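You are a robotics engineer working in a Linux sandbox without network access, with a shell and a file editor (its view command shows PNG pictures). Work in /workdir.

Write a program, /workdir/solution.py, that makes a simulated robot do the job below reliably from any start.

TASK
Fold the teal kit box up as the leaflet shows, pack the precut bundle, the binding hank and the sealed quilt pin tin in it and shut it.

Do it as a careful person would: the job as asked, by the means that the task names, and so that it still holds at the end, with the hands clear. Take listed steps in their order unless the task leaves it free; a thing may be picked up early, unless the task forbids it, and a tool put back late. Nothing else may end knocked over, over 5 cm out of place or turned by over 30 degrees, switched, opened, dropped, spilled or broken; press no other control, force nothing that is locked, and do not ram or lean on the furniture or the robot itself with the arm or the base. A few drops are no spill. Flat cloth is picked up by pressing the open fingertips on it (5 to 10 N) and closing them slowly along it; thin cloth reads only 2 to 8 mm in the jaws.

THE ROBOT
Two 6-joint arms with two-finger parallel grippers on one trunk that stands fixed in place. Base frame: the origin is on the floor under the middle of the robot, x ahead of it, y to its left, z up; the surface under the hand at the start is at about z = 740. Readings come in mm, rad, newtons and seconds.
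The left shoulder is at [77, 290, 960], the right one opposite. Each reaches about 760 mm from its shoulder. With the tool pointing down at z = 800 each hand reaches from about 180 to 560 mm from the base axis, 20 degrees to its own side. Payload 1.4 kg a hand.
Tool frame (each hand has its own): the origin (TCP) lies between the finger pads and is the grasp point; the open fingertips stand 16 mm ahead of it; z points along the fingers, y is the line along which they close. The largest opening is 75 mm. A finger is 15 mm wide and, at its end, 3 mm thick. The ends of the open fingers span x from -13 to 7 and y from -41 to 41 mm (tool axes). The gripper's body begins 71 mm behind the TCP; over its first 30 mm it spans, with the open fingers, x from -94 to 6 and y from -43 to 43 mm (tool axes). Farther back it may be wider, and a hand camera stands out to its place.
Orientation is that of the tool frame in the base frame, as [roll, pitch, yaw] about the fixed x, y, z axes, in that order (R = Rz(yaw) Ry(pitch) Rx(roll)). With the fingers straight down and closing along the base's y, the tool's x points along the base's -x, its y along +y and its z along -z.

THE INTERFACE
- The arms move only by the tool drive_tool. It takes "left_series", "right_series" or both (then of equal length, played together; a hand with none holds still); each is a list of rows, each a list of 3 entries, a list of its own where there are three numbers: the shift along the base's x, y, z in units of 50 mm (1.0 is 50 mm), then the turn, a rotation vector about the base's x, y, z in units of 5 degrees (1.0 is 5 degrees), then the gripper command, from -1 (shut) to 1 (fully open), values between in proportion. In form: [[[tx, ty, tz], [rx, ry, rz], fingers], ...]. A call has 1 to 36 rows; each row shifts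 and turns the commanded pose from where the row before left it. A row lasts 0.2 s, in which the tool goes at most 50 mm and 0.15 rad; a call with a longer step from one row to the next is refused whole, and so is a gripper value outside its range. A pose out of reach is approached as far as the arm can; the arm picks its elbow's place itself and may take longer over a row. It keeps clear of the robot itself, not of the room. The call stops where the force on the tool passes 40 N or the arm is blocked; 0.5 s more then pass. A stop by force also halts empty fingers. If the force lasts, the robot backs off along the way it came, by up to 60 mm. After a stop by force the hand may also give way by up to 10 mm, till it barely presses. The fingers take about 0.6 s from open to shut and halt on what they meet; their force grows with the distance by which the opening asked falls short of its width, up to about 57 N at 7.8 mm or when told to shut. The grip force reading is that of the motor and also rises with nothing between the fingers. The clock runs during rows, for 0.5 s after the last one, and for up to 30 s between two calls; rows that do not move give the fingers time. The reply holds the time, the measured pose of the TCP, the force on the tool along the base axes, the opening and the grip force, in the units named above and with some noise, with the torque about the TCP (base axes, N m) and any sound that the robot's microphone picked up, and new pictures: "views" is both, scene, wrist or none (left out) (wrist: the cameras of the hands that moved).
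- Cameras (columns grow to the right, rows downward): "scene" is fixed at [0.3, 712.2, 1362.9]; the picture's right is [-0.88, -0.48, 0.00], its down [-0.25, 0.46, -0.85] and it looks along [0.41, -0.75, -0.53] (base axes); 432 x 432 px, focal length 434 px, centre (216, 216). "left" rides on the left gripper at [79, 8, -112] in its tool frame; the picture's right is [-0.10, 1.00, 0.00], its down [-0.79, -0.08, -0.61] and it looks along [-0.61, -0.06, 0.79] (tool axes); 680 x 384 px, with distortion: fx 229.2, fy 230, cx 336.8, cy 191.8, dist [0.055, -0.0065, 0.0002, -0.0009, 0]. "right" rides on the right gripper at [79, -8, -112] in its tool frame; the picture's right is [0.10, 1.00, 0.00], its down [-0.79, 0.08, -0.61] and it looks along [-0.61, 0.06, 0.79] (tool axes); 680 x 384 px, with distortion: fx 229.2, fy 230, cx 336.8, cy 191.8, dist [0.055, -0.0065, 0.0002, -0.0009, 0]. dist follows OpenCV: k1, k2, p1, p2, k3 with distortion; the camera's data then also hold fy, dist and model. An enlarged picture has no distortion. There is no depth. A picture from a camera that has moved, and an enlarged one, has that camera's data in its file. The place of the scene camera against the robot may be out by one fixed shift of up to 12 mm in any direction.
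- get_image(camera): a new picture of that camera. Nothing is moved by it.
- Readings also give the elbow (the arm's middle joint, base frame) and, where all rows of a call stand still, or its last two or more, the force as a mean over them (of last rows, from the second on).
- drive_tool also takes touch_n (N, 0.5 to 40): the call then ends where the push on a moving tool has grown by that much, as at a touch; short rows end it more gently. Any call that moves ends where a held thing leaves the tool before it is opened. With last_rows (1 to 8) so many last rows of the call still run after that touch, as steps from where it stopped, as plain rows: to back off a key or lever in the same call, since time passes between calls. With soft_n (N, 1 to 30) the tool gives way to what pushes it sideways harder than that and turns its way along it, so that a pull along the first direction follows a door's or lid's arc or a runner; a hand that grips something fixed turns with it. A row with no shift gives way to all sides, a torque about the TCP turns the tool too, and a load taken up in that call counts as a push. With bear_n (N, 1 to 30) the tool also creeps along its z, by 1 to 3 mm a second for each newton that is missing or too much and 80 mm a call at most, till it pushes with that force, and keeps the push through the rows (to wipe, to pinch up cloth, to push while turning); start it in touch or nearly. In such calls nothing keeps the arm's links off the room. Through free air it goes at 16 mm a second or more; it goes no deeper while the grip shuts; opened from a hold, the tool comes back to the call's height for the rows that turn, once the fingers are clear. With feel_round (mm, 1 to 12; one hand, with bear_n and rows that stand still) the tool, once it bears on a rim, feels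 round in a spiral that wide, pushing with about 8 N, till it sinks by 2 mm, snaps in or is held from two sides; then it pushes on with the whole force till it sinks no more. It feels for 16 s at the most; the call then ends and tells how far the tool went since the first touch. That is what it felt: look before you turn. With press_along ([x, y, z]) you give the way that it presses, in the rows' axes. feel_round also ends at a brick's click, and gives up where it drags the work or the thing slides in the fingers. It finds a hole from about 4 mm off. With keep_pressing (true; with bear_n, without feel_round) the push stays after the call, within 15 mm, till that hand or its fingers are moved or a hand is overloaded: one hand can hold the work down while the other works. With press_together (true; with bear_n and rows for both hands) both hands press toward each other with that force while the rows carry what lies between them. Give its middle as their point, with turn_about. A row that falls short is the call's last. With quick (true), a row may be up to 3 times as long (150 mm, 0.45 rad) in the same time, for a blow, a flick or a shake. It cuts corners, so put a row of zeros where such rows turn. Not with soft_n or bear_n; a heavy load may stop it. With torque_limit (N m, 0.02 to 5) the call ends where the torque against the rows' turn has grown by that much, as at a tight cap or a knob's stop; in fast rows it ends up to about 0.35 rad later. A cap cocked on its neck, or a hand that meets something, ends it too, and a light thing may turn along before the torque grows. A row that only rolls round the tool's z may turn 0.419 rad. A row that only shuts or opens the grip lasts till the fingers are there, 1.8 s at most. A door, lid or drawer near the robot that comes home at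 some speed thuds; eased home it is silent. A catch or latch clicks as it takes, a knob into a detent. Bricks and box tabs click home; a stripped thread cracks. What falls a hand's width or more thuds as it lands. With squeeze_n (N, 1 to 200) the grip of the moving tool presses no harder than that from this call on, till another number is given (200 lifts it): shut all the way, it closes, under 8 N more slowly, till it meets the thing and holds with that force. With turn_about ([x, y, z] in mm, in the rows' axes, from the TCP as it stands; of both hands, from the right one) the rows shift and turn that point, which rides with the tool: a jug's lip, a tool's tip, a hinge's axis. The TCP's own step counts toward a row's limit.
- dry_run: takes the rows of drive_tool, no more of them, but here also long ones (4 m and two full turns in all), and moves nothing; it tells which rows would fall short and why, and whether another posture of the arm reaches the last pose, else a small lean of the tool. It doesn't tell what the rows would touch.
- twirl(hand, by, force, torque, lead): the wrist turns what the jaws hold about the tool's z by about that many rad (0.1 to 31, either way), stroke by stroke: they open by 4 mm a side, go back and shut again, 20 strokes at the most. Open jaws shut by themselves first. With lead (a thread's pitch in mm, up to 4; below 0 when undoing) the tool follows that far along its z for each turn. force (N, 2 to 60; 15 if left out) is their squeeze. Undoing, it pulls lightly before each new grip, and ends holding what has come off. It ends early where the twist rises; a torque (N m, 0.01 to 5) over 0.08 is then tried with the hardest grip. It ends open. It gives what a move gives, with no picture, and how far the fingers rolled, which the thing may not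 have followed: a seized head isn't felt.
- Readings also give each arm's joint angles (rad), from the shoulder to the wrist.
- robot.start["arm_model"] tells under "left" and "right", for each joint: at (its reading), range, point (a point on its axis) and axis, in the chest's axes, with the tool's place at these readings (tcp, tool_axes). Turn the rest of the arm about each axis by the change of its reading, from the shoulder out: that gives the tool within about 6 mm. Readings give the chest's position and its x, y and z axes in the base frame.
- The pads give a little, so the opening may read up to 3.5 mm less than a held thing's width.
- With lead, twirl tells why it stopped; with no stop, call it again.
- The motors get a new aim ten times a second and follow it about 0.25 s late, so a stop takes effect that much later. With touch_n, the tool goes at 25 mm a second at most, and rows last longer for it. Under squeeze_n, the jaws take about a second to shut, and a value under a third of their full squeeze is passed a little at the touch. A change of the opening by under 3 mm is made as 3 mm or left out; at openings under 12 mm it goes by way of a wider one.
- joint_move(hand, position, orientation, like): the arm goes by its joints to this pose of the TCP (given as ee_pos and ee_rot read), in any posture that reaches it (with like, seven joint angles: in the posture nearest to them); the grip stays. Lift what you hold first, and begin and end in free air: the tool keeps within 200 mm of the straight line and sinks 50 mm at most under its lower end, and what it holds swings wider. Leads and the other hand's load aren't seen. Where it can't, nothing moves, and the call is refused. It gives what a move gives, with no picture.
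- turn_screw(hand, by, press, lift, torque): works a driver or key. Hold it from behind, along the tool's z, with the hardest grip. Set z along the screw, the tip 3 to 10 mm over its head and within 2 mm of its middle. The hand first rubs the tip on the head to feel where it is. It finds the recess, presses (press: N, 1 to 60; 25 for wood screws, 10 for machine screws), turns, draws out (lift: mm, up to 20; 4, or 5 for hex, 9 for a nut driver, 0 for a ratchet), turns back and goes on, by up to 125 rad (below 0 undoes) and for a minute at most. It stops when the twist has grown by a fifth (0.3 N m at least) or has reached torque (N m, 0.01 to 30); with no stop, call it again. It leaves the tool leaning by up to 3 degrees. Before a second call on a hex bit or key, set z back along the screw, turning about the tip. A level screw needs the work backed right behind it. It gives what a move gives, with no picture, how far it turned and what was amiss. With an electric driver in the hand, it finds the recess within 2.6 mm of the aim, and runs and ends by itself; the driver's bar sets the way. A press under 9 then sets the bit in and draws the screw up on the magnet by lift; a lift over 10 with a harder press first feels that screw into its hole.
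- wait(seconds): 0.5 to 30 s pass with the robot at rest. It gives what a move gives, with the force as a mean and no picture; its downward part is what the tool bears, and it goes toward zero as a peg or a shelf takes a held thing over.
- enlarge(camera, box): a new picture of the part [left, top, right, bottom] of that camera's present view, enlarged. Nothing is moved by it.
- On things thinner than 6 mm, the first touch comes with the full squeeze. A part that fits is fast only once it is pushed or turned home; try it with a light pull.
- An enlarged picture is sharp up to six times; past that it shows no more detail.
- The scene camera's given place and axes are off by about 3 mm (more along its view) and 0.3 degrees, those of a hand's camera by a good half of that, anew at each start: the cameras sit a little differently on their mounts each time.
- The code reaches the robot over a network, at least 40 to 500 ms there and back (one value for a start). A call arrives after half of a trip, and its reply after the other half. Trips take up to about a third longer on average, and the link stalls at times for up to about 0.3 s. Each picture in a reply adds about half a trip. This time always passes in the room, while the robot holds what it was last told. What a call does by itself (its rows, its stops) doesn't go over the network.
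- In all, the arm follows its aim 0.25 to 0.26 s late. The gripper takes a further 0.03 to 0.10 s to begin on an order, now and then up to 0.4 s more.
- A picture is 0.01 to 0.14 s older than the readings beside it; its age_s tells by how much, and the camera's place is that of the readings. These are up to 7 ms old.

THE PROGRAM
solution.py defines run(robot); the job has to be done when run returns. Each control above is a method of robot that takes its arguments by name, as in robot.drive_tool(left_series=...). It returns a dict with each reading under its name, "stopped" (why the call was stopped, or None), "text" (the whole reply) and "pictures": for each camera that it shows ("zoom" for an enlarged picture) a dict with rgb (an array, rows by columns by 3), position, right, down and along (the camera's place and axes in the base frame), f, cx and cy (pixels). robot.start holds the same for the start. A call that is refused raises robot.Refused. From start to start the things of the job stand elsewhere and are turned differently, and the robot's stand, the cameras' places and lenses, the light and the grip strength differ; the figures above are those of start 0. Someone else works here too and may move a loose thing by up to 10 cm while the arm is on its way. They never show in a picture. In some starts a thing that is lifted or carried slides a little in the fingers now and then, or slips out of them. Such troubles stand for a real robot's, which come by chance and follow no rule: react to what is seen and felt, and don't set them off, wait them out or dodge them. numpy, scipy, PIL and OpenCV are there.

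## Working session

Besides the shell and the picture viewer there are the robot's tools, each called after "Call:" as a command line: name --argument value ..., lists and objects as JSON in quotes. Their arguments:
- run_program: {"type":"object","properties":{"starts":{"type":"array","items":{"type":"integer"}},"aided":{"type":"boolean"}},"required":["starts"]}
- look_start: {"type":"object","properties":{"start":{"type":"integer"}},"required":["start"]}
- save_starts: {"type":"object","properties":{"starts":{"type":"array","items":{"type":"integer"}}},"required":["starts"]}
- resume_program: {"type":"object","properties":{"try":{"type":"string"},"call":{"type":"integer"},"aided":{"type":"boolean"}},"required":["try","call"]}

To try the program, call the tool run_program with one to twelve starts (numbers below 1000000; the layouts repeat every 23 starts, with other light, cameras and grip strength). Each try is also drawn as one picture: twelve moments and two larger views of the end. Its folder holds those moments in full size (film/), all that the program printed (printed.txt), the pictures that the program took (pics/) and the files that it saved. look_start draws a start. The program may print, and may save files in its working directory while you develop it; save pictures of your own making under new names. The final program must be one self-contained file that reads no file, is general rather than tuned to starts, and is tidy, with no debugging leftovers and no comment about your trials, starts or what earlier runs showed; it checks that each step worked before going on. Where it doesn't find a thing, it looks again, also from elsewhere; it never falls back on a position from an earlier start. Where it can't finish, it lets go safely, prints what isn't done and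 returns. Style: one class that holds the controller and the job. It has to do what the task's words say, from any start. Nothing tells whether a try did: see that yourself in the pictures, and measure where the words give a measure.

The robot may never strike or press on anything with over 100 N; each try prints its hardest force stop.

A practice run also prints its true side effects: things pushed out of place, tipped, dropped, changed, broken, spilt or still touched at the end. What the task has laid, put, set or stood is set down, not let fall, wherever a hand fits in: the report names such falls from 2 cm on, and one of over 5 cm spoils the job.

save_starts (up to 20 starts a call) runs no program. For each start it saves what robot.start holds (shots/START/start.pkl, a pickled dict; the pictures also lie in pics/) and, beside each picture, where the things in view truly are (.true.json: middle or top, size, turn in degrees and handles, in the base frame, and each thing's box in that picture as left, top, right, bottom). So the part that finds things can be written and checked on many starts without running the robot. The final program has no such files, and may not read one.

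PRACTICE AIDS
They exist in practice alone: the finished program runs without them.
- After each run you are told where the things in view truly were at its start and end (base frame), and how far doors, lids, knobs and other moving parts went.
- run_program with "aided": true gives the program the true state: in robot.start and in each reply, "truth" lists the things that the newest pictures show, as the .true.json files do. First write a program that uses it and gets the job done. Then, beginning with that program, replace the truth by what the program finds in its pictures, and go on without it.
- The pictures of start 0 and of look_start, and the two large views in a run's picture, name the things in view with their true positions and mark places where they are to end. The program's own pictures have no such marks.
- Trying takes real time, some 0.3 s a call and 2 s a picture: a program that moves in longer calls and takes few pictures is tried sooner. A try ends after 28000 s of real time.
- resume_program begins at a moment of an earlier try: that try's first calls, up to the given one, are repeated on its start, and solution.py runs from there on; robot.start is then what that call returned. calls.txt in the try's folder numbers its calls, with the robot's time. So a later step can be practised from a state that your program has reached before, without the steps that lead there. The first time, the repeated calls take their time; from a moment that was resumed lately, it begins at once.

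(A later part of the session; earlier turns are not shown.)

View /workdir/tmp/a.png

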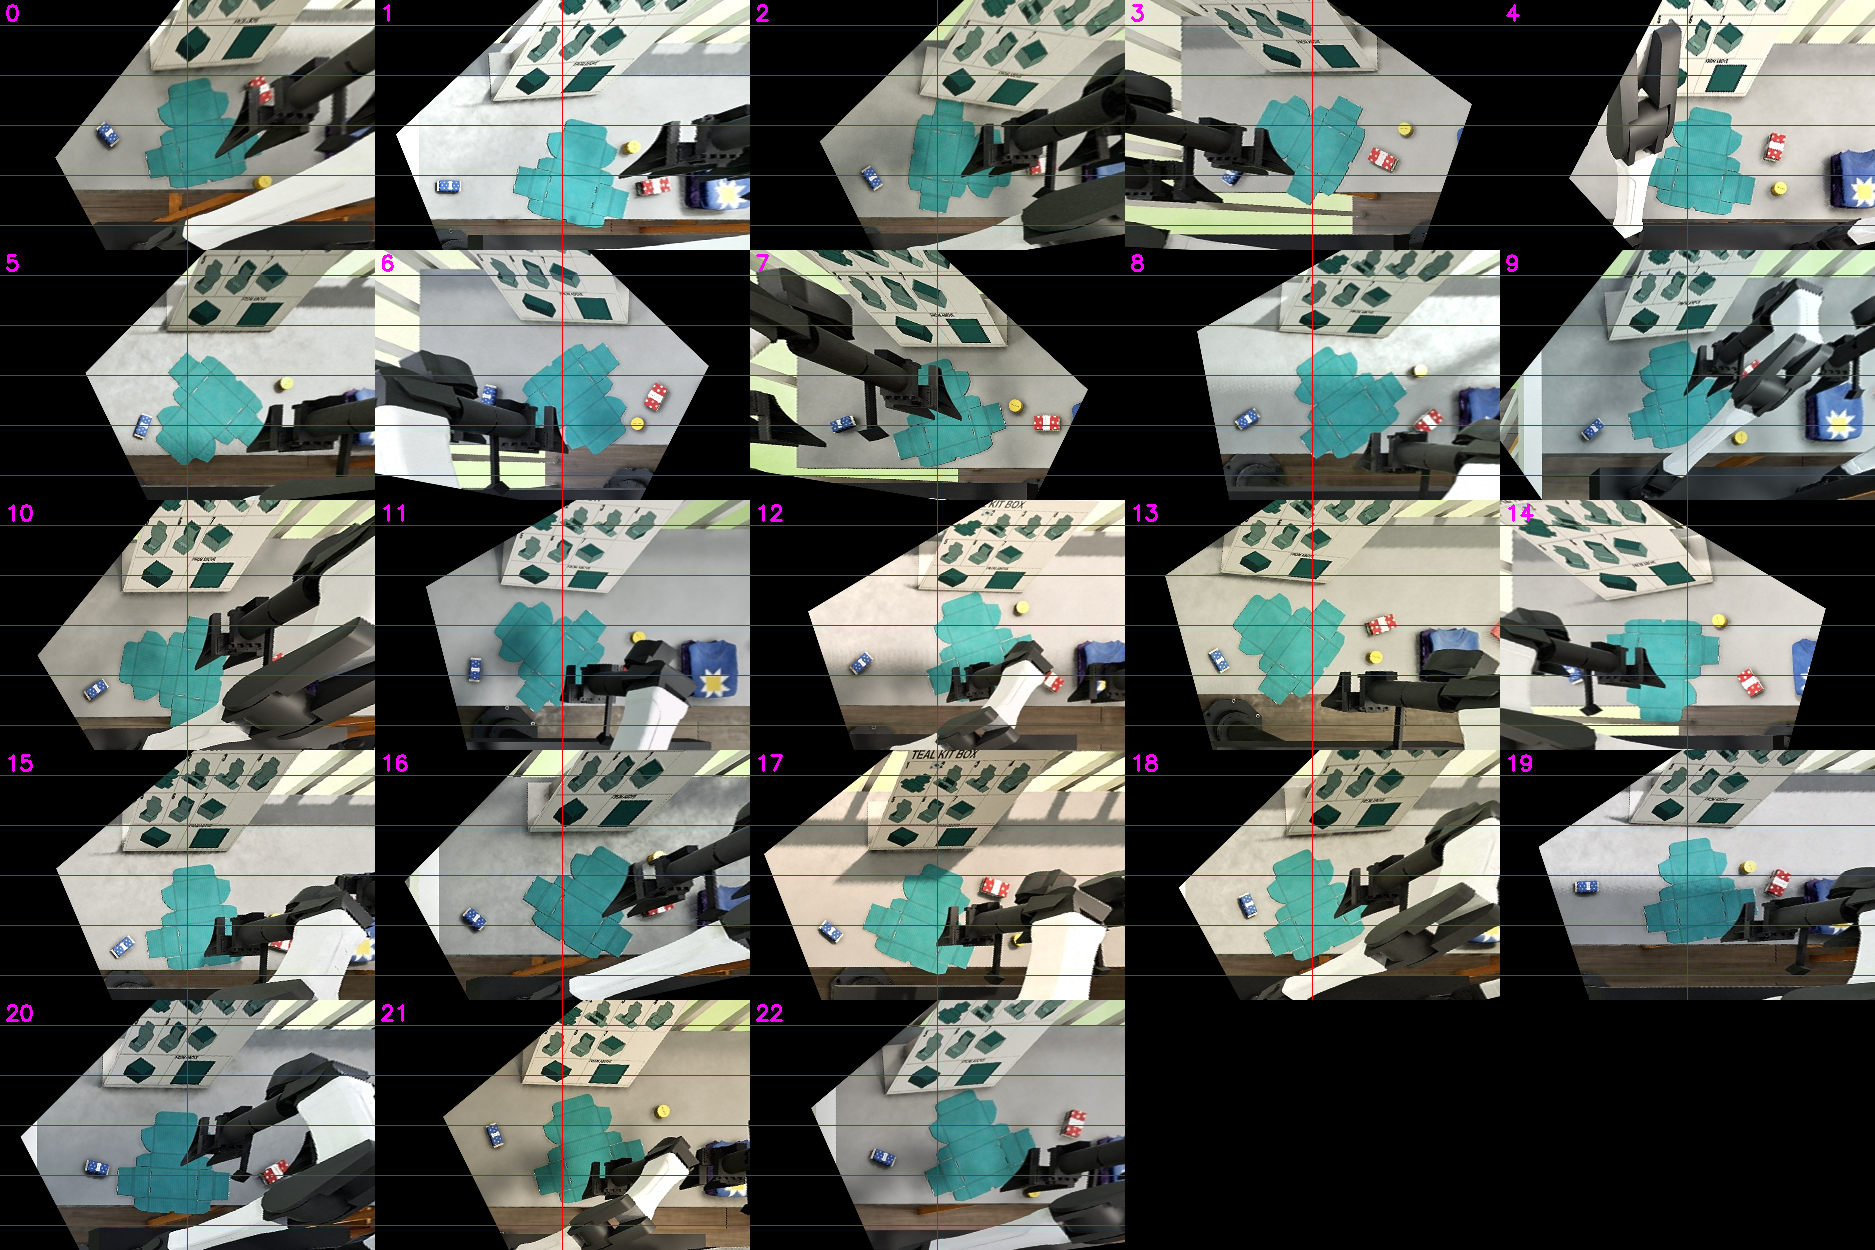

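```bash
cd /workdir; cat > src/lib0.py <<'E'
import numpy as np, time, pickle, cv2
from PIL import Image
from scipy.spatial.transform import Rotation as Rot
np.set_printoptions(precision=1, suppress=True, linewidth=200)
rad=np.radians; deg=np.degrees
SIDE={'left':1,'right':-1}
LIM=np.array([[-2.583,3.019],[-1.535,2.059],[0.035,3.054],[-1.535,1.535],[0.035,3.106],[-2.059,2.059]])
def Rx(a): c,s=np.cos(a),np.sin(a); return np.array([[1,0,0],[0,c,-s],[0,s,c]])
def Ry(a): c,s=np.cos(a),np.sin(a); return np.array([[c,0,s],[0,1,0],[-s,0,c]])
def Rz(a): c,s=np.cos(a),np.sin(a); return np.array([[c,-s,0],[s,c,0],[0,0,1]])
def unit(v): v=np.asarray(v,float); return v/np.linalg.norm(v)
def V(*a): return np.array(a,float)
def frame(z,x):
    z=unit(z); x=np.asarray(x,float); x=unit(x-(x@z)*z); return np.column_stack([x,np.cross(z,x),z])
DOWN=frame([0,0,-1],[-1,0,0])
def fk(h,q,full=False):
    s=SIDE[h]; R=Rz(-s*q[0]); p=V(60,300*s,960)+R@V(20,0,0); pts=[V(60,300*s,960),p]; ax=[V(0,0,-s),R[:,1]]
    R=R@Ry(q[1]-np.pi/2); p=p+R@V(264,0,0); pts.append(p); ax.append(R[:,1])
    R=R@Ry(q[2]-np.pi/2); p=p+R@V(60,0,-245); pts.append(p); ax.append(R[:,1])
    R=R@Ry(q[3]); p=p+R@V(0,0,-74); pts.append(p); ax.append(s*R[:,0])
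    R=R@Rx(s*(q[4]-np.pi/2)); pts.append(p); ax.append(s*R[:,2]); R=R@Rz(s*q[5]); p=p+R@V(-44.1,0,-166.3)
    if full: return p,R@DOWN,np.array(pts),np.array(ax)
    return p,R@DOWN
def ik(h,p,R):
    s=SIDE[h]; W=p-R@V(44.1,0,166.3)-V(60,300*s,960)
    a=np.arctan2(W[1],W[0]); M=Rz(-a)@R@DOWN.T
    pitch=np.arctan2(M[0,2],M[2,2]); tilt=np.arcsin(np.clip(-M[1,2],-1,1)); roll=np.arctan2(M[1,0],M[1,1])
    r=np.hypot(W[0],W[1])-20+74*np.sin(pitch); z=W[2]+74*np.cos(pitch)
    L1,L2=264,np.hypot(60,245); d=np.hypot(r,z)
    c=(d*d-L1*L1-L2*L2)/(2*L1*L2)
    if abs(c)>1: return None
    e=np.arccos(c); up=np.arctan2(z,r)+np.arctan2(L2*np.sin(e),L1+L2*np.cos(e))
    q2=np.pi/2-up; q3=np.pi/2+e-np.arctan2(245,60)
    return V(-s*a,q2,q3,pitch-(q2+q3-np.pi),np.pi/2+s*tilt,s*roll)
def margin(h,p,R):
    q=ik(h,p,R)
    return -9 if q is None else min((q-LIM[:,0]).min(),(LIM[:,1]-q).min())
def project(c,P):
    d=np.asarray(P,float)-c['position']; z=d@c['along']; x=(d@c['right'])/z; y=(d@c['down'])/z
    if 'dist' in c:
        k1,k2,p1,p2,k3=c['dist']; r=x*x+y*y; g=1+k1*r+k2*r*r
        x,y=np.where(r<5,x*g+2*p1*x*y+p2*(r+2*x*x),99),y*g+p1*(r+2*y*y)+2*p2*x*y
    return np.stack([np.where(z>0,c['cx']+c['f']*x,-999),c['cy']+c.get('fy',c['f'])*y],-1)
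class Dev:
    def __init__(s,robot,cmd=None):
        s.robot=robot; s.r=robot.start; s.log=[]; s.n=0; s.T={}
        s.cmd={h:s.pose(h) for h in SIDE}; s.g={h:s.r[h+'_gripper_width'] for h in SIDE}
        s.scene=robot.start.get('pictures',{}).get('scene'); s.take(robot.start)
    def take(s,r):
        for t in r.get('truth',[]) or []: s.T[t['name'].replace('teal kit box ','')]=t
    def pose(s,h): return V(*s.r[h+'_ee_pos']),Rot.from_euler('xyz',s.r[h+'_ee_rot']).as_matrix()
    def q(s,h): return np.delete(V(*s.r[h+'_joint angles']),2)
    def F(s,h): return V(*s.r[h+'_contact_force'])
    def go(s,left=None,right=None,v=120,w=0.55,hold=0,**kw):
        """waypoints (p,R,g) (None keeps)"""
        W={h:(x if isinstance(x,list) else [x]) for h,x in (('left',left),('right',right)) if x is not None}
        n=max(len(x) for x in W.values()); rows={h:[] for h in W}; after={h:[] for h in W}
        cur={h:(s.cmd[h][0],s.cmd[h][1],s.g[h]) for h in W}
        for k in range(n):
            seg={}; m=1
            for h,x in W.items():
                t=tuple(x[min(k,len(x)-1)]); t=t+(None,)*(3-len(t)); t=[c if a is None else a for a,c in zip(t,cur[h])]
                dp=np.asarray(t[0],float)-cur[h][0]; dr=Rot.from_matrix(t[1]@cur[h][1].T).as_rotvec()
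                m=max(m,np.linalg.norm(dp)/(v*.2),np.linalg.norm(dr)/(w*.2)); seg[h]=(dp,dr,t)
            m=int(np.ceil(m-1e-6))
            for h,(dp,dr,t) in seg.items():
                for i in range(m):
                    g=cur[h][2]+(t[2]-cur[h][2])*(i+1)/m
                    rows[h].append([list(dp/m/50),list(deg(dr)/m/5),float(np.clip(g/37.5-1,-1,1))])
                    after[h].append((cur[h][0]+dp*(i+1)/m,Rot.from_rotvec(dr*(i+1)/m).as_matrix()@cur[h][1],g))
                cur[h]=(np.asarray(t[0],float),t[1],t[2])
        for h in W:
            for i in range(hold): rows[h].append([[0,0,0],[0,0,0],rows[h][-1][2]]); after[h].append(after[h][-1])
            worst=min(margin(h,a[0],a[1]) for a in after[h])
            if worst<0: print('!! limit',h,worst)
        N=len(rows[h])
        for a in range(0,N,36):
            s.r=s.robot.drive_tool(**{h+'_series':rows[h][a:a+36] for h in W},**kw); s.take(s.r)
            for h in W: e=after[h][min(a+36,N)-1]; s.cmd[h]=e[:2]; s.g[h]=e[2]
            extra=[l for l in s.r['text'].split('\n') if not l.startswith(('left_','right_','chest','clock','left joints','right joints'))]
            if extra: print('  >>',extra)
            s.log.append({k:v for k,v in s.r.items() if k!='pictures'}|{'cmd':dict(s.cmd)})
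            if s.r['stopped']:
                for h in W: s.cmd[h]=s.pose(h)
                return s.r['stopped']
    def show(s,h,tag=''):
        p,R=s.pose(h); print(f"{tag} t={s.r['clock']:.0f} {h[0]} p={p} lag={s.cmd[h][0]-p} rot={deg(Rot.from_matrix(s.cmd[h][1]@R.T).as_rotvec())} F={s.F(h)} w={s.r[h+'_gripper_width']} gf={s.r[h+'_grip_force']}")
    def keep(s,p,name):
        s.n+=1; Image.fromarray(p['rgb']).save(f'p{s.n:03d}_{name}.png')
        pickle.dump({'pic':p,'r':{k:v for k,v in s.r.items() if k!='pictures'},'T':dict(s.T),'cmd':dict(s.cmd)},open(f'p{s.n:03d}_{name}.pkl','wb')); return p
    def snap(s,cam,name=''):
        r=s.robot.get_image(camera=cam); s.take(r); p=r['pictures'][cam]
        if cam=='scene': s.scene=p
        return s.keep(p,name+'_'+cam)
    def zoom(s,P,size,name=''):
        c=s.scene or s.snap('scene'); u=project(c,P); k=size/2*c['f']/np.linalg.norm(P-c['position']); u=np.clip(u,k,432-k)
        r=s.robot.enlarge(camera='scene',box=[int(u[0]-k),int(u[1]-k),int(u[0]-k)+int(2*k),int(u[1]-k)+int(2*k)]); s.take(r)
        return s.keep(r['pictures']['zoom'],name+'_zoom')
    def box(s):
        b=s.T['teal kit box']; return V(*b['centre'][:2],740),Rz(rad(b['yaw']))
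    def angles(s,tag=''):
        b=s.T['teal kit box']
        print(tag,b['centre'],b['yaw'],b.get('tilt'),' '.join(f"{''.join(w[0] for w in n.split()) if n!='lid' else n}={t['now']:.0f}" for n,t in sorted(s.T.items()) if 'now' in t and abs(t['now'])>0.5))
    def done(s): pickle.dump(s.log,open('log.pkl','wb'))
E
cat > mk.sh <<'E'
#!/bin/bash
cat "$@" > /workdir/solution.py && python3 -m py_compile /workdir/solution.py
E
chmod +x mk.sh
cat > mont.py <<'E'
import sys,glob
from PIL import Image, ImageDraw
# usage: mont.py cols width pattern...
cols=int(sys.argv[1]);w=int(sys.argv[2]);fs=[]
for p in sys.argv[3:]: fs+=sorted(glob.glob(p))
ims=[Image.open(f).convert('RGB') for f in fs]; ims=[i.resize((w,int(i.height*w/i.width)),Image.LANCZOS) for i in ims]
hs=[max(i.height for i in ims[k:k+cols]) for k in range(0,len(ims),cols)]
W=Image.new('RGB',(cols*w,sum(hs)))
for k,(f,i) in enumerate(zip(fs,ims)):
    ImageDraw.Draw(i).text((3,3),f.split('/')[-1][:-4],fill=(255,0,0),font_size=14); W.paste(i,((k%cols)*w,sum(hs[:k//cols])))
W.save('/workdir/tmp/a.png');print(W.size)
E
python3 - <<'E'
exec(open('/workdir/src/lib0.py').read())
for s in [0,3,4]:
    d=pickle.load(open(f'/workdir/shots/{s}/start.pkl','rb'))
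    for h in SIDE:
        q=np.delete(d['arm_model'][h]['at'],2); p,R=fk(h,q)
        print(p-d[h+'_ee_pos'],deg(Rot.from_matrix(R.T@Rot.from_euler('xyz',d[h+'_ee_rot']).as_matrix()).as_rotvec()),(ik(h,p,R)-q)*1000)
rng=np.random.default_rng(0)
for h in SIDE:
    q=V(.3,.5,1.2,.4,1.1,-.7);print((ik(h,*fk(h,q))-q)*1000)
E
cat > src/e1.py <<'E'
def run(robot):
    d=Dev(robot); c=d.scene
    P=V(480,150,900); ray=unit(P-c['position']); z=unit(V(1,0,-.3)-(V(1,0,-.3)@ray)*ray)
    for name,R,g in [('side',frame(z,np.cross(ray,z)),75),('side0',frame(z,np.cross(ray,z)),0),('back0',frame(z,-ray),0),('back',frame(z,-ray),75)]:
        print(name,ik('left',P,R))
        d.go(left=(P,R,g),hold=3); d.show('left')
        d.zoom(P-z*55,200,name)
        if name in('back0','back'): d.snap('left',name)
E
./mk.sh src/lib0.py src/e1.py
```

```text
[-0.2  0.1 -0. ] [ 0.  0. -0.] [ 0. -0.  0.  0.  0.  0.]
[-0.3  0.1 -0.1] [ 0.  -0.1  0. ] [ 0. -0.  0. -0.  0.  0.]
[-0.1 -0.1  0.1] [ 0. -0. -0.] [ 0.  0.  0. -0.  0.  0.]
[-0.1  0.1  0.1] [-0.  0. -0.] [ 0. -0.  0. -0.  0.  0.]
[-0.   0.1  0.1] [0. 0. 0.] [ 0.  0. -0.  0.  0.  0.]
[-0.  0.  0.] [-0.  0.  0.] [ 0.  0.  0. -0.  0.  0.]
[-0.  0.  0. -0.  0.  0.]
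[-0.  0.  0. -0.  0.  0.]
```

Call:
run_program --starts '[13]' --aided true

```text
start 13: the program ran to its end; ended at 11 s after 10 calls; force stops 0; side effects: none; picture: runs/005_start13/film.png
truly, at the start (base frame, mm): teal kit box middle [494.0, 54.0, 741.0], turned -36.0 degrees; precut bundle middle [598.0, -246.0, 749.0], turned -160.0 degrees; teal kit box inside top [496.0, 58.0, 743.0], turned -36.0 degrees; binding hank middle [461.0, 381.0, 748.0], turned 121.0 degrees; sealed quilt pin tin middle [472.0, -220.0, 748.0], turned -107.0 degrees; teal kit box left inner wall middle [340.0, 168.0, 741.0], turned to 0.0 degrees (shut 90.0, open 0.0); teal kit box left wall top middle [365.0, 149.0, 741.0], turned to 0.0 degrees (shut 90.0, open 0.0); teal kit box left front ear middle [345.0, 56.0, 741.0], turned to -0.0 degrees (shut 90.0, open 0.0); teal kit box left outer wall middle [391.0, 130.0, 741.0], turned to -0.0 degrees (shut 90.0, open 0.0); folded t-shirt middle [480.0, -495.0, 771.0], turned -89.0 degrees; folded t-shirt middle [483.0, -490.0, 750.0], turned -91.0 degrees; teal kit box left back ear middle [448.0, 196.0, 741.0], turned to 0.0 degrees (shut 90.0, open 0.0); teal kit box front wall middle [442.0, -16.0, 741.0], turned to 0.0 degrees (shut 90.0, open 0.0); teal kit box back wall middle [546.0, 125.0, 741.0], turned to -0.0 degrees (shut 90.0, open 0.0); teal kit box left lid wing middle [511.0, 260.0, 741.0], turned to 0.0 degrees (shut 90.0, open 0.0); teal kit box lid middle [597.0, 195.0, 741.0], turned to -0.0 degrees (shut 90.0, open 0.0)
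truly, at the end (base frame, mm): teal kit box middle [494.0, 54.0, 741.0], turned -36.0 degrees; precut bundle middle [598.0, -246.0, 749.0], turned -160.0 degrees; teal kit box inside top [496.0, 58.0, 743.0], turned -36.0 degrees; binding hank middle [461.0, 381.0, 748.0], turned 121.0 degrees; sealed quilt pin tin middle [472.0, -220.0, 748.0], turned -107.0 degrees; teal kit box left back ear middle [448.0, 196.0, 741.0], turned to 0.0 degrees (shut 90.0, open 0.0); teal kit box left outer wall middle [391.0, 130.0, 741.0], turned to -0.0 degrees (shut 90.0, open 0.0); teal kit box back wall middle [546.0, 125.0, 741.0], turned to -0.0 degrees (shut 90.0, open 0.0); teal kit box left wall top middle [365.0, 149.0, 741.0], turned to 0.0 degrees (shut 90.0, open 0.0); teal kit box left lid wing middle [511.0, 260.0, 741.0], turned to 0.0 degrees (shut 90.0, open 0.0); teal kit box left inner wall middle [340.0, 168.0, 741.0], turned to 0.0 degrees (shut 90.0, open 0.0); teal kit box lid middle [597.0, 195.0, 741.0], turned to -0.0 degrees (shut 90.0, open 0.0); folded t-shirt middle [480.0, -495.0, 771.0], turned -89.0 degrees; teal kit box front wall middle [442.0, -16.0, 741.0], turned to 0.0 degrees (shut 90.0, open 0.0); folded t-shirt middle [483.0, -490.0, 750.0], turned -91.0 degrees; teal kit box right back ear middle [643.0, 53.0, 741.0], turned to 0.0 degrees (shut 90.0, open 0.0)
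truly, parts that move: teal kit box left inner wall turns from 90 (shut) to 0 (open) degrees: 0 at the start, 0 to 0 on the way, 0 at the end; teal kit box left wall top turns from 90 (shut) to 0 (open) degrees: 0 at the start, 0 to 0 on the way, 0 at the end; teal kit box left front ear turns from 90 (shut) to 0 (open) degrees: -0 at the start, -0 to -0 on the way, -0 at the end; teal kit box left outer wall turns from 90 (shut) to 0 (open) degrees: -0 at the start, -0 to -0 on the way, -0 at the end; teal kit box left back ear turns from 90 (shut) to 0 (open) degrees: 0 at the start, 0 to 0 on the way, 0 at the end; teal kit box front wall turns from 90 (shut) to 0 (open) degrees: 0 at the start, 0 to 0 on the way, 0 at the end; teal kit box back wall turns from 90 (shut) to 0 (open) degrees: -0 at the start, -0 to -0 on the way, -0 at the end; teal kit box left lid wing turns from 90 (shut) to 0 (open) degrees: 0 at the start, 0 to 0 on the way, 0 at the end
side [ 0.6  0.8  2.5 -1.7  2.3  2.3]
!! limit left -0.28535531985561846
  >> ['left hand out of reach, approached as far as the arm can: row 22 (row 22: joint 4, 6 at its end (1 is at the shoulder); short by 6.0 mm and 0.122 rad)']
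 t=5 l p=[453.1 147.7 905.6] lag=[26.9  2.3 -5.6] rot=[-17.6  -9.6  18.4] F=[-0.4  0.8  4.5] w=75.2 gf=0.0
side0 [ 0.6  0.8  2.5 -1.7  2.3  2.3]
!! limit left -0.28535531985561846
 t=7 l p=[454.  148.2 907.4] lag=[26.   1.8 -7.4] rot=[-17.4  -9.2  18.2] F=[-1.3  2.8  3.9] w=0.0 gf=42.5
back0 [ 0.7  0.9  2.3 -1.5  2.5 -2.4]
!! limit left -1.033475210814896
  >> ['left hand out of reach, approached as far as the arm can: row 1 (row 1: joint 4, 6 at its end (1 is at the shoulder); short by 1.0 mm and 0.105 rad)']
 t=8 l p=[454.2 148.  907.7] lag=[25.8  2.  -7.7] rot=[-107.4  -13.8   24.2] F=[-1.7  2.5  2.3] w=0.0 gf=42.2
back [ 0.7  0.9  2.3 -1.5  2.5 -2.4]
!! limit left -0.2930046713449532
 t=11 l p=[454.4 148.5 908.2] lag=[25.6  1.5 -8.2] rot=[-107.4  -13.6   24.1] F=[-1.9  0.8  4.3] w=75.2 gf=0.1
```

```bash
cd /workdir; cat > src/e1.py <<'E'
def pathok(h,a,b):
    dr=Rot.from_matrix(b[1]@a[1].T).as_rotvec()
    return min(margin(h,a[0]+(b[0]-a[0])*t,Rot.from_rotvec(dr*t).as_matrix()@a[1]) for t in np.linspace(0.1,1,10))
def run(robot):
    d=Dev(robot); c=d.scene; rng=np.random.default_rng(0)
    for name in ['side','back']:
        best=None
        for k in range(1500):
            P=V(rng.uniform(450,600),rng.uniform(100,300),rng.uniform(850,950)); ray=unit(P-c['position']); z=rng.normal(size=3); z=unit(z-(z@ray)*ray)
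            if z[2]>-0.1: continue
            sg=rng.choice([-1,1]); R=frame(z,sg*np.cross(ray,z)) if name=='side' else frame(z,sg*ray)
            m=min(pathok('left',d.cmd['left'],(P,R)),margin('left',P,R))
            if best is None or m>best[0]: best=(m,P,R)
        m,P,R=best
        for g in (75,0):
            d.go(left=(P,R,g),hold=3); d.show('left')
            d.zoom(P-R[:,2]*50-R[:,0]*20,230,name)
        d.snap('left',name)
E
./mk.sh src/lib0.py src/e1.py
```

```text
(no output)
```

Call:
run_program --starts '[13]'

```text
start 13: the program ran to its end; ended at 15 s after 10 calls; force stops 0; side effects: none; picture: runs/006_start13/film.png
truly, at the start (base frame, mm): teal kit box middle [494.0, 54.0, 741.0], turned -36.0 degrees; precut bundle middle [598.0, -246.0, 749.0], turned -160.0 degrees; teal kit box inside top [496.0, 58.0, 743.0], turned -36.0 degrees; binding hank middle [461.0, 381.0, 748.0], turned 121.0 degrees; sealed quilt pin tin middle [472.0, -220.0, 748.0], turned -107.0 degrees; teal kit box left inner wall middle [340.0, 168.0, 741.0], turned to 0.0 degrees (shut 90.0, open 0.0); teal kit box left wall top middle [365.0, 149.0, 741.0], turned to 0.0 degrees (shut 90.0, open 0.0); teal kit box left front ear middle [345.0, 56.0, 741.0], turned to -0.0 degrees (shut 90.0, open 0.0); teal kit box left outer wall middle [391.0, 130.0, 741.0], turned to -0.0 degrees (shut 90.0, open 0.0); folded t-shirt middle [480.0, -495.0, 771.0], turned -89.0 degrees; folded t-shirt middle [483.0, -490.0, 750.0], turned -91.0 degrees; teal kit box left back ear middle [448.0, 196.0, 741.0], turned to 0.0 degrees (shut 90.0, open 0.0); teal kit box front wall middle [442.0, -16.0, 741.0], turned to 0.0 degrees (shut 90.0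, open 0.0); teal kit box back wall middle [546.0, 125.0, 741.0], turned to -0.0 degrees (shut 90.0, open 0.0); teal kit box left lid wing middle [511.0, 260.0, 741.0], turned to 0.0 degrees (shut 90.0, open 0.0); teal kit box lid middle [597.0, 195.0, 741.0], turned to -0.0 degrees (shut 90.0, open 0.0)
truly, at the end (base frame, mm): teal kit box middle [494.0, 54.0, 741.0], turned -36.0 degrees; precut bundle middle [598.0, -246.0, 749.0], turned -160.0 degrees; teal kit box inside top [496.0, 58.0, 743.0], turned -36.0 degrees; binding hank middle [461.0, 381.0, 748.0], turned 121.0 degrees; sealed quilt pin tin middle [472.0, -220.0, 748.0], turned -107.0 degrees; teal kit box back wall middle [546.0, 125.0, 741.0], turned to -0.0 degrees (shut 90.0, open 0.0); teal kit box left back ear middle [448.0, 196.0, 741.0], turned to 0.0 degrees (shut 90.0, open 0.0); teal kit box left outer wall middle [391.0, 130.0, 741.0], turned to -0.0 degrees (shut 90.0, open 0.0); folded t-shirt middle [480.0, -495.0, 771.0], turned -89.0 degrees; teal kit box left wall top middle [365.0, 149.0, 741.0], turned to 0.0 degrees (shut 90.0, open 0.0); teal kit box front wall middle [442.0, -16.0, 741.0], turned to 0.0 degrees (shut 90.0, open 0.0); teal kit box lid middle [597.0, 195.0, 741.0], turned to -0.0 degrees (shut 90.0, open 0.0); teal kit box left front ear middle [345.0, 56.0, 741.0], turned to -0.0 degrees (shut 90.0, open 0.0); teal kit box left lid wing middle [511.0, 260.0, 741.0], turned to 0.0 degrees (shut 90.0, open 0.0); folded t-shirt middle [483.0, -490.0, 750.0], turned -91.0 degrees; teal kit box left inner wall middle [340.0, 168.0, 741.0], turned to 0.0 degrees (shut 90.0, open 0.0)
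truly, parts that move: teal kit box left inner wall turns from 90 (shut) to 0 (open) degrees: 0 at the start, 0 to 0 on the way, 0 at the end; teal kit box left wall top turns from 90 (shut) to 0 (open) degrees: 0 at the start, 0 to 0 on the way, 0 at the end; teal kit box left front ear turns from 90 (shut) to 0 (open) degrees: -0 at the start, -0 to -0 on the way, -0 at the end; teal kit box left outer wall turns from 90 (shut) to 0 (open) degrees: -0 at the start, -0 to -0 on the way, -0 at the end; teal kit box left back ear turns from 90 (shut) to 0 (open) degrees: 0 at the start, 0 to 0 on the way, 0 at the end; teal kit box front wall turns from 90 (shut) to 0 (open) degrees: 0 at the start, 0 to 0 on the way, 0 at the end; teal kit box back wall turns from 90 (shut) to 0 (open) degrees: -0 at the start, -0 to -0 on the way, -0 at the end; teal kit box left lid wing turns from 90 (shut) to 0 (open) degrees: 0 at the start, 0 to 0 on the way, 0 at the end
 t=4 l p=[522.4 148.2 870.6] lag=[-1.   3.5 -5. ] rot=[0.7 0.3 0.6] F=[-0.9 -1.1  3.2] w=75.2 gf=0.0
 t=7 l p=[522.5 148.3 870.6] lag=[-1.1  3.4 -5. ] rot=[0.6 0.2 0.6] F=[-1.7  1.   1.8] w=0.0 gf=42.5
 t=12 l p=[487.1 105.8 930.6] lag=[ 0.1 -2.3 -2.8] rot=[ 2.   0.3 -0.3] F=[-2.7  5.3  0.8] w=75.2 gf=0.1
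 t=14 l p=[487.  105.9 931.6] lag=[ 0.2 -2.4 -3.8] rot=[ 1.9  0.  -0.4] F=[-2.2  4.6  0.8] w=0.0 gf=42.0
```

```bash
cd /workdir; cat > tmp/ov.py <<'E'
exec(open('/workdir/src/lib0.py').read())
import glob
outs=[]
for f in sorted(glob.glob('runs/006_start13/p*zoom.pkl')):
    d=pickle.load(open(f,'rb')); c=d['pic']; r=d['r']
    p=V(*r['left_ee_pos']);R=Rot.from_euler('xyz',r['left_ee_rot']).as_matrix()
    im=(255*(c['rgb']/255.)**0.5).astype('u1'); im=cv2.resize(im,None,fx=2,fy=2,interpolation=cv2.INTER_CUBIC)
    side='side' in f
    for a in range(-100,101,20):
        for b in range(-160,21,20):
            P=p+R@(V(a,0,b) if side else V(0,a,b)); u=project(c,P)*2
            cv2.circle(im,(int(u[0]),int(u[1])),5 if a==0 and b==0 else 2,(255,0,0) if a==0 or b==0 else (255,255,0),-1)
    outs.append(im)
Image.fromarray(np.vstack([np.hstack(outs[:2]),np.hstack(outs[2:])])).save('tmp/a.png')
E
python3 tmp/ov.py
```

```text
(no output)
```

View /workdir/tmp/a.png

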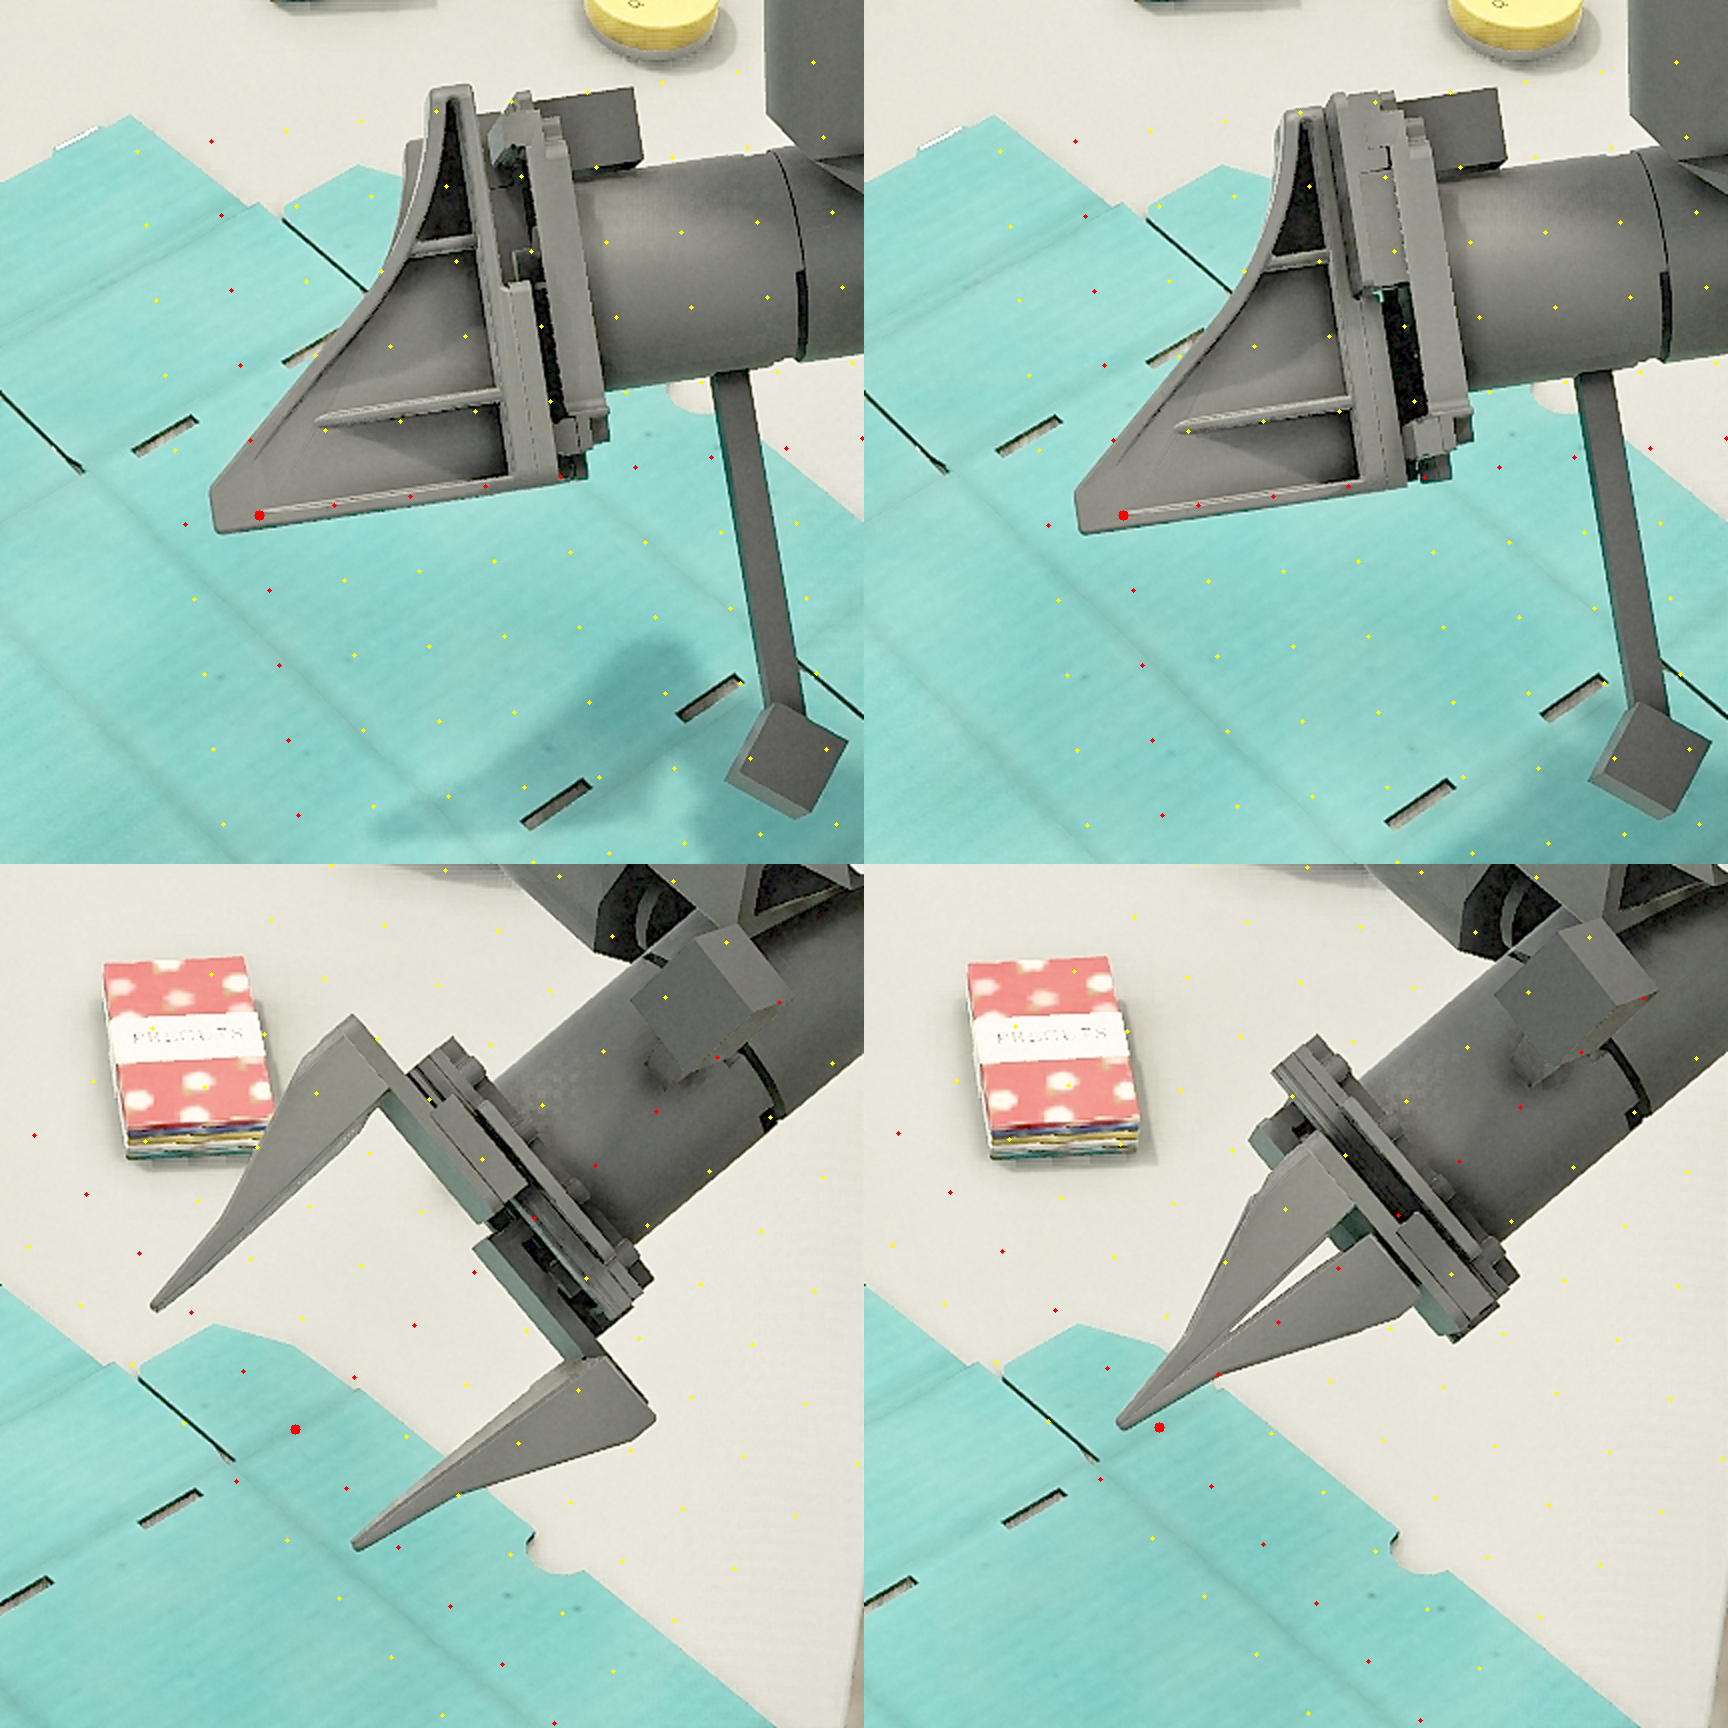

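```bash
cd /workdir
cat > src/e2.py <<'E'
def run(robot):
    d=Dev(robot); o,B=d.box(); X,Y,Z=B.T
    def P(x,y,z): return o+B@V(x,y,z)
    Rr=frame(-Z,-Y); Rl=frame(-Z,-X)
    print(ik('left',P(-40,-130,20),Rl))
    d.go(right=(P(60,30,80),Rr,0),left=(P(-50,-135,80),Rl,0),hold=2); d.show('right');d.show('left')
    d.snap('left'); d.snap('right')
    d.go(right=(P(60,30,35),Rr,0),left=(P(-50,-135,35),Rl,0),hold=2)
    for z in range(32,4,-3):
        d.go(right=(P(60,30,z),Rr,0),hold=1); d.show('right',z)
    print(d.go(left=(P(-50,-135,0),Rl,0),v=20,touch_n=4)); d.show('left')
    d.go(left=(None,),hold=2); d.show('left')
    d.snap('left'); d.zoom(P(-50,-100,20),200)
    p0=B.T@(d.pose('left')[0]-o); z0=p0[2]; print(p0)
    for y in range(-132,-104,3):
        d.go(left=(P(-50,y,z0-1),Rl,0),hold=1); d.show('left',y)
    d.snap('left'); d.zoom(P(-50,-100,20),200); d.angles()
    for a in [10,20,30,45,60]:
        d.go(left=(P(-50,-59-48*np.cos(rad(a)),z0+55*np.sin(rad(a))),Rl,0),v=30,hold=1); d.show('left',a)
        d.snap('left'); d.angles()
    d.zoom(P(-50,-100,20),200)
    d.done()
E
./mk.sh src/lib0.py src/e2.py
```

```text
(no output)
```

Call:
run_program --starts '[18]' --aided true

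```text
start 18: the program ran to its end; ended at 36 s after 41 calls; force stops 0; side effects: none; picture: runs/007_start18/film.png
truly, at the start (base frame, mm): teal kit box middle [405.0, -23.0, 741.0], turned -66.0 degrees; precut bundle middle [337.0, -279.0, 749.0], turned -69.0 degrees; teal kit box inside top [409.0, -22.0, 743.0], turned -66.0 degrees; binding hank middle [467.0, 264.0, 748.0], turned -67.0 degrees; sealed quilt pin tin middle [489.0, -305.0, 748.0], turned -166.0 degrees; teal kit box left wall top middle [339.0, 122.0, 741.0], turned to 0.0 degrees (shut 90.0, open 0.0); teal kit box left outer wall middle [353.0, 93.0, 741.0], turned to -0.0 degrees (shut 90.0, open 0.0); teal kit box left inner wall middle [326.0, 151.0, 741.0], turned to 0.0 degrees (shut 90.0, open 0.0); teal kit box right front ear middle [377.0, -169.0, 741.0], turned to -0.0 degrees (shut 90.0, open 0.0); teal kit box left front ear middle [276.0, 51.0, 741.0], turned to -0.0 degrees (shut 90.0, open 0.0); teal kit box left back ear middle [434.0, 123.0, 741.0], turned to 0.0 degrees (shut 90.0, open 0.0); teal kit box right wall top middle [472.0, -169.0, 741.0], turned to 0.0 degrees (shut 90.0, open 0.0); teal kit box right outer wall middle [458.0, -139.0, 741.0], turned to -0.0 degrees (shut 90.0, open 0.0); teal kit box right inner wall middle [485.0, -198.0, 741.0], turned to 0.0 degrees (shut 90.0, open 0.0); teal kit box front wall middle [326.0, -60.0, 741.0], turned to 0.0 degrees (shut 90.0, open 0.0); teal kit box back wall middle [486.0, 13.0, 741.0], turned to -0.0 degrees (shut 90.0, open 0.0)
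truly, at the end (base frame, mm): teal kit box middle [409.0, -21.0, 742.0], turned -66.0 degrees; teal kit box inside top [413.0, -20.0, 743.0], turned -66.0 degrees; binding hank middle [467.0, 264.0, 748.0], turned -67.0 degrees; sealed quilt pin tin middle [489.0, -305.0, 748.0], turned -166.0 degrees; teal kit box right outer wall middle [461.0, -138.0, 742.0], turned to 0.0 degrees (shut 90.0, open 0.0); teal kit box front wall middle [329.0, -57.0, 742.0], turned to -0.0 degrees (shut 90.0, open 0.0); teal kit box left front ear middle [281.0, 54.0, 742.0], turned to 0.0 degrees (shut 90.0, open 0.0); teal kit box right back ear middle [537.0, -97.0, 742.0], turned to 0.0 degrees (shut 90.0, open 0.0); teal kit box right wall top middle [474.0, -167.0, 742.0], turned to -0.0 degrees (shut 90.0, open 0.0); teal kit box back wall middle [490.0, 15.0, 742.0], turned to -0.0 degrees (shut 90.0, open 0.0); teal kit box right front ear middle [379.0, -167.0, 742.0], turned to 0.0 degrees (shut 90.0, open 0.0); teal kit box right inner wall middle [487.0, -196.0, 742.0], turned to -0.0 degrees (shut 90.0, open 0.0); teal kit box left outer wall middle [357.0, 95.0, 742.0], turned to 0.0 degrees (shut 90.0, open 0.0); teal kit box left wall top middle [344.0, 125.0, 742.0], turned to 0.0 degrees (shut 90.0, open 0.0); teal kit box right lid wing middle [614.0, -49.0, 742.0], turned to 0.0 degrees (shut 90.0, open 0.0); teal kit box left inner wall middle [331.0, 154.0, 742.0], turned to 0.0 degrees (shut 90.0, open 0.0)
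truly, parts that move: teal kit box left wall top turns from 90 (shut) to 0 (open) degrees: 0 at the start, 0 to 0 on the way, 0 at the end; teal kit box left outer wall turns from 90 (shut) to 0 (open) degrees: -0 at the start, -0 to -0 on the way, 0 at the end; teal kit box left inner wall turns from 90 (shut) to 0 (open) degrees: 0 at the start, 0 to 0 on the way, 0 at the end; teal kit box right front ear turns from 90 (shut) to 0 (open) degrees: -0 at the start, -0 to -0 on the way, 0 at the end; teal kit box left front ear turns from 90 (shut) to 0 (open) degrees: -0 at the start, -0 to -0 on the way, 0 at the end; teal kit box left back ear turns from 90 (shut) to 0 (open) degrees: 0 at the start, 0 to 0 on the way, 0 at the end; teal kit box right wall top turns from 90 (shut) to 0 (open) degrees: 0 at the start, 0 to 0 on the way, -0 at the end; teal kit box right outer wall turns from 90 (shut) to 0 (open) degrees: -0 at the start, -0 to -0 on the way, 0 at the end
0 gf=44.1
14 t=12 r p=[452.9 -72.9 777. ] lag=[  3.9   7.3 -23. ] rot=[-1.2  0.9  2.2] F=[-0.4 -0.9  2. ] w=0.0 gf=43.8
11 t=12 r p=[452.3 -73.1 774.4] lag=[  4.5   7.5 -23.4] rot=[-1.2  0.9  2.2] F=[-1.   0.3  3.1] w=0.0 gf=44.0
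8 t=14 r p=[452.9 -72.6 771.4] lag=[  3.9   7.  -23.4] rot=[-1.3  1.   2.2] F=[0.1 0.  2.4] w=0.0 gf=43.5
5 t=14 r p=[452.3 -73.  767.8] lag=[  4.5   7.4 -22.8] rot=[-1.1  0.8  2.2] F=[-0.6 -0.6  3. ] w=0.0 gf=43.7
None
 t=17 l p=[262.4 -37.6 749.5] lag=[-1.1  5.4 -9.5] rot=[ 1.2 -0.  -0.5] F=[ 0.4 -0.4  3.1] w=0.0 gf=43.8
 t=18 l p=[262.6 -37.9 749.3] lag=[-1.3  5.7 -9.3] rot=[ 1.3  0.  -0.5] F=[ 0.1 -0.4  2.3] w=0.0 gf=43.4
[ -44.3 -136.1    9.3]
-132 t=19 l p=[264.  -35.9 749.9] lag=[ 0.1  4.9 -1.6] rot=[ 1.  -0.1 -0.3] F=[ 0.6 -0.1  0.4] w=0.0 gf=43.7
-129 t=20 l p=[264.4 -35.5 749.5] lag=[ 2.4  5.7 -1.2] rot=[ 1.  -0.1 -0.1] F=[-0.1 -1.   0.6] w=0.0 gf=44.0
-126 t=21 l p=[266.9 -33.6 749.4] lag=[ 2.7  5.  -1.1] rot=[ 1.  -0.1 -0.1] F=[-0.9 -0.1  0.1] w=0.0 gf=43.4
-123 t=22 l p=[269.2 -32.6 749.6] lag=[ 3.1  5.2 -1.3] rot=[ 1.  -0.1 -0.1] F=[-1.1  0.7  0.4] w=0.0 gf=44.0
-120 t=23 l p=[271.7 -30.4 749.5] lag=[ 3.3  4.3 -1.2] rot=[ 0.8 -0.2 -0. ] F=[-2.7  1.6  1. ] w=0.0 gf=43.7
-117 t=24 l p=[273.6 -28.8 749.8] lag=[ 4.2  3.9 -1.5] rot=[ 0.7 -0.2 -0. ] F=[-3.8  3.3  0.6] w=0.0 gf=43.7
-114 t=25 l p=[273.8 -28.6 749.7] lag=[ 6.7  4.9 -1.4] rot=[ 0.8 -0.3  0.1] F=[-4.5  3.4  0.7] w=0.0 gf=44.2
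-111 t=26 l p=[274.1 -28.4 749.7] lag=[ 9.2  5.9 -1.4] rot=[ 1.  -0.5  0.2] F=[-4.6  4.2  0.6] w=0.0 gf=44.4
-108 t=27 l p=[274.3 -28.3 749.5] lag=[11.7  7.  -1.2] rot=[ 1.2 -1.1  0.2] F=[-5.4  2.9  0.9] w=0.0 gf=43.8
-105 t=28 l p=[274.6 -28.2 749.4] lag=[14.1  8.2 -1.1] rot=[ 1.5 -1.5  0.3] F=[-5.8  2.9  0.9] w=0.0 gf=43.8
 [405.0, -23.0, 741.0] -66.0 0 
10 t=30 l p=[275.2 -25.  751.8] lag=[12.4  4.5  7.1] rot=[ 0.8 -1.8  0.4] F=[-2.9 -0.2 -1.4] w=0.0 gf=44.3
 [405.0, -23.0, 741.0] -66.0 0 
20 t=31 l p=[276.5 -19.6 754.4] lag=[13.1 -0.1 13.7] rot=[-0.3 -2.1  0.2] F=[-1.9 -1.7 -3.9] w=0.0 gf=43.8
 [405.0, -23.0, 741.0] -66.0 0 
30 t=32 l p=[278.8 -14.  759.9] lag=[14.  -4.2 16.9] rot=[-1.4 -2.5  0.2] F=[-2.3 -0.6 -4.7] w=0.0 gf=43.6
 [407.0, -22.0, 742.0] -66.0 0 
45 t=34 l p=[290.9 -11.2 774.1] lag=[ 8.9 -3.9 14.1] rot=[-1.2 -1.6 -0.1] F=[ 0.1 -0.3 -3.7] w=0.0 gf=43.9
 [409.0, -21.0, 742.0] -66.0 0 
60 t=36 l p=[299.6  -7.6 782.3] lag=[ 9.2 -3.5 14.6] rot=[-1.3 -1.8 -0.1] F=[-1.3  0.9 -3.9] w=0.0 gf=43.4
 [409.0, -21.0, 742.0] -66.0 0
```

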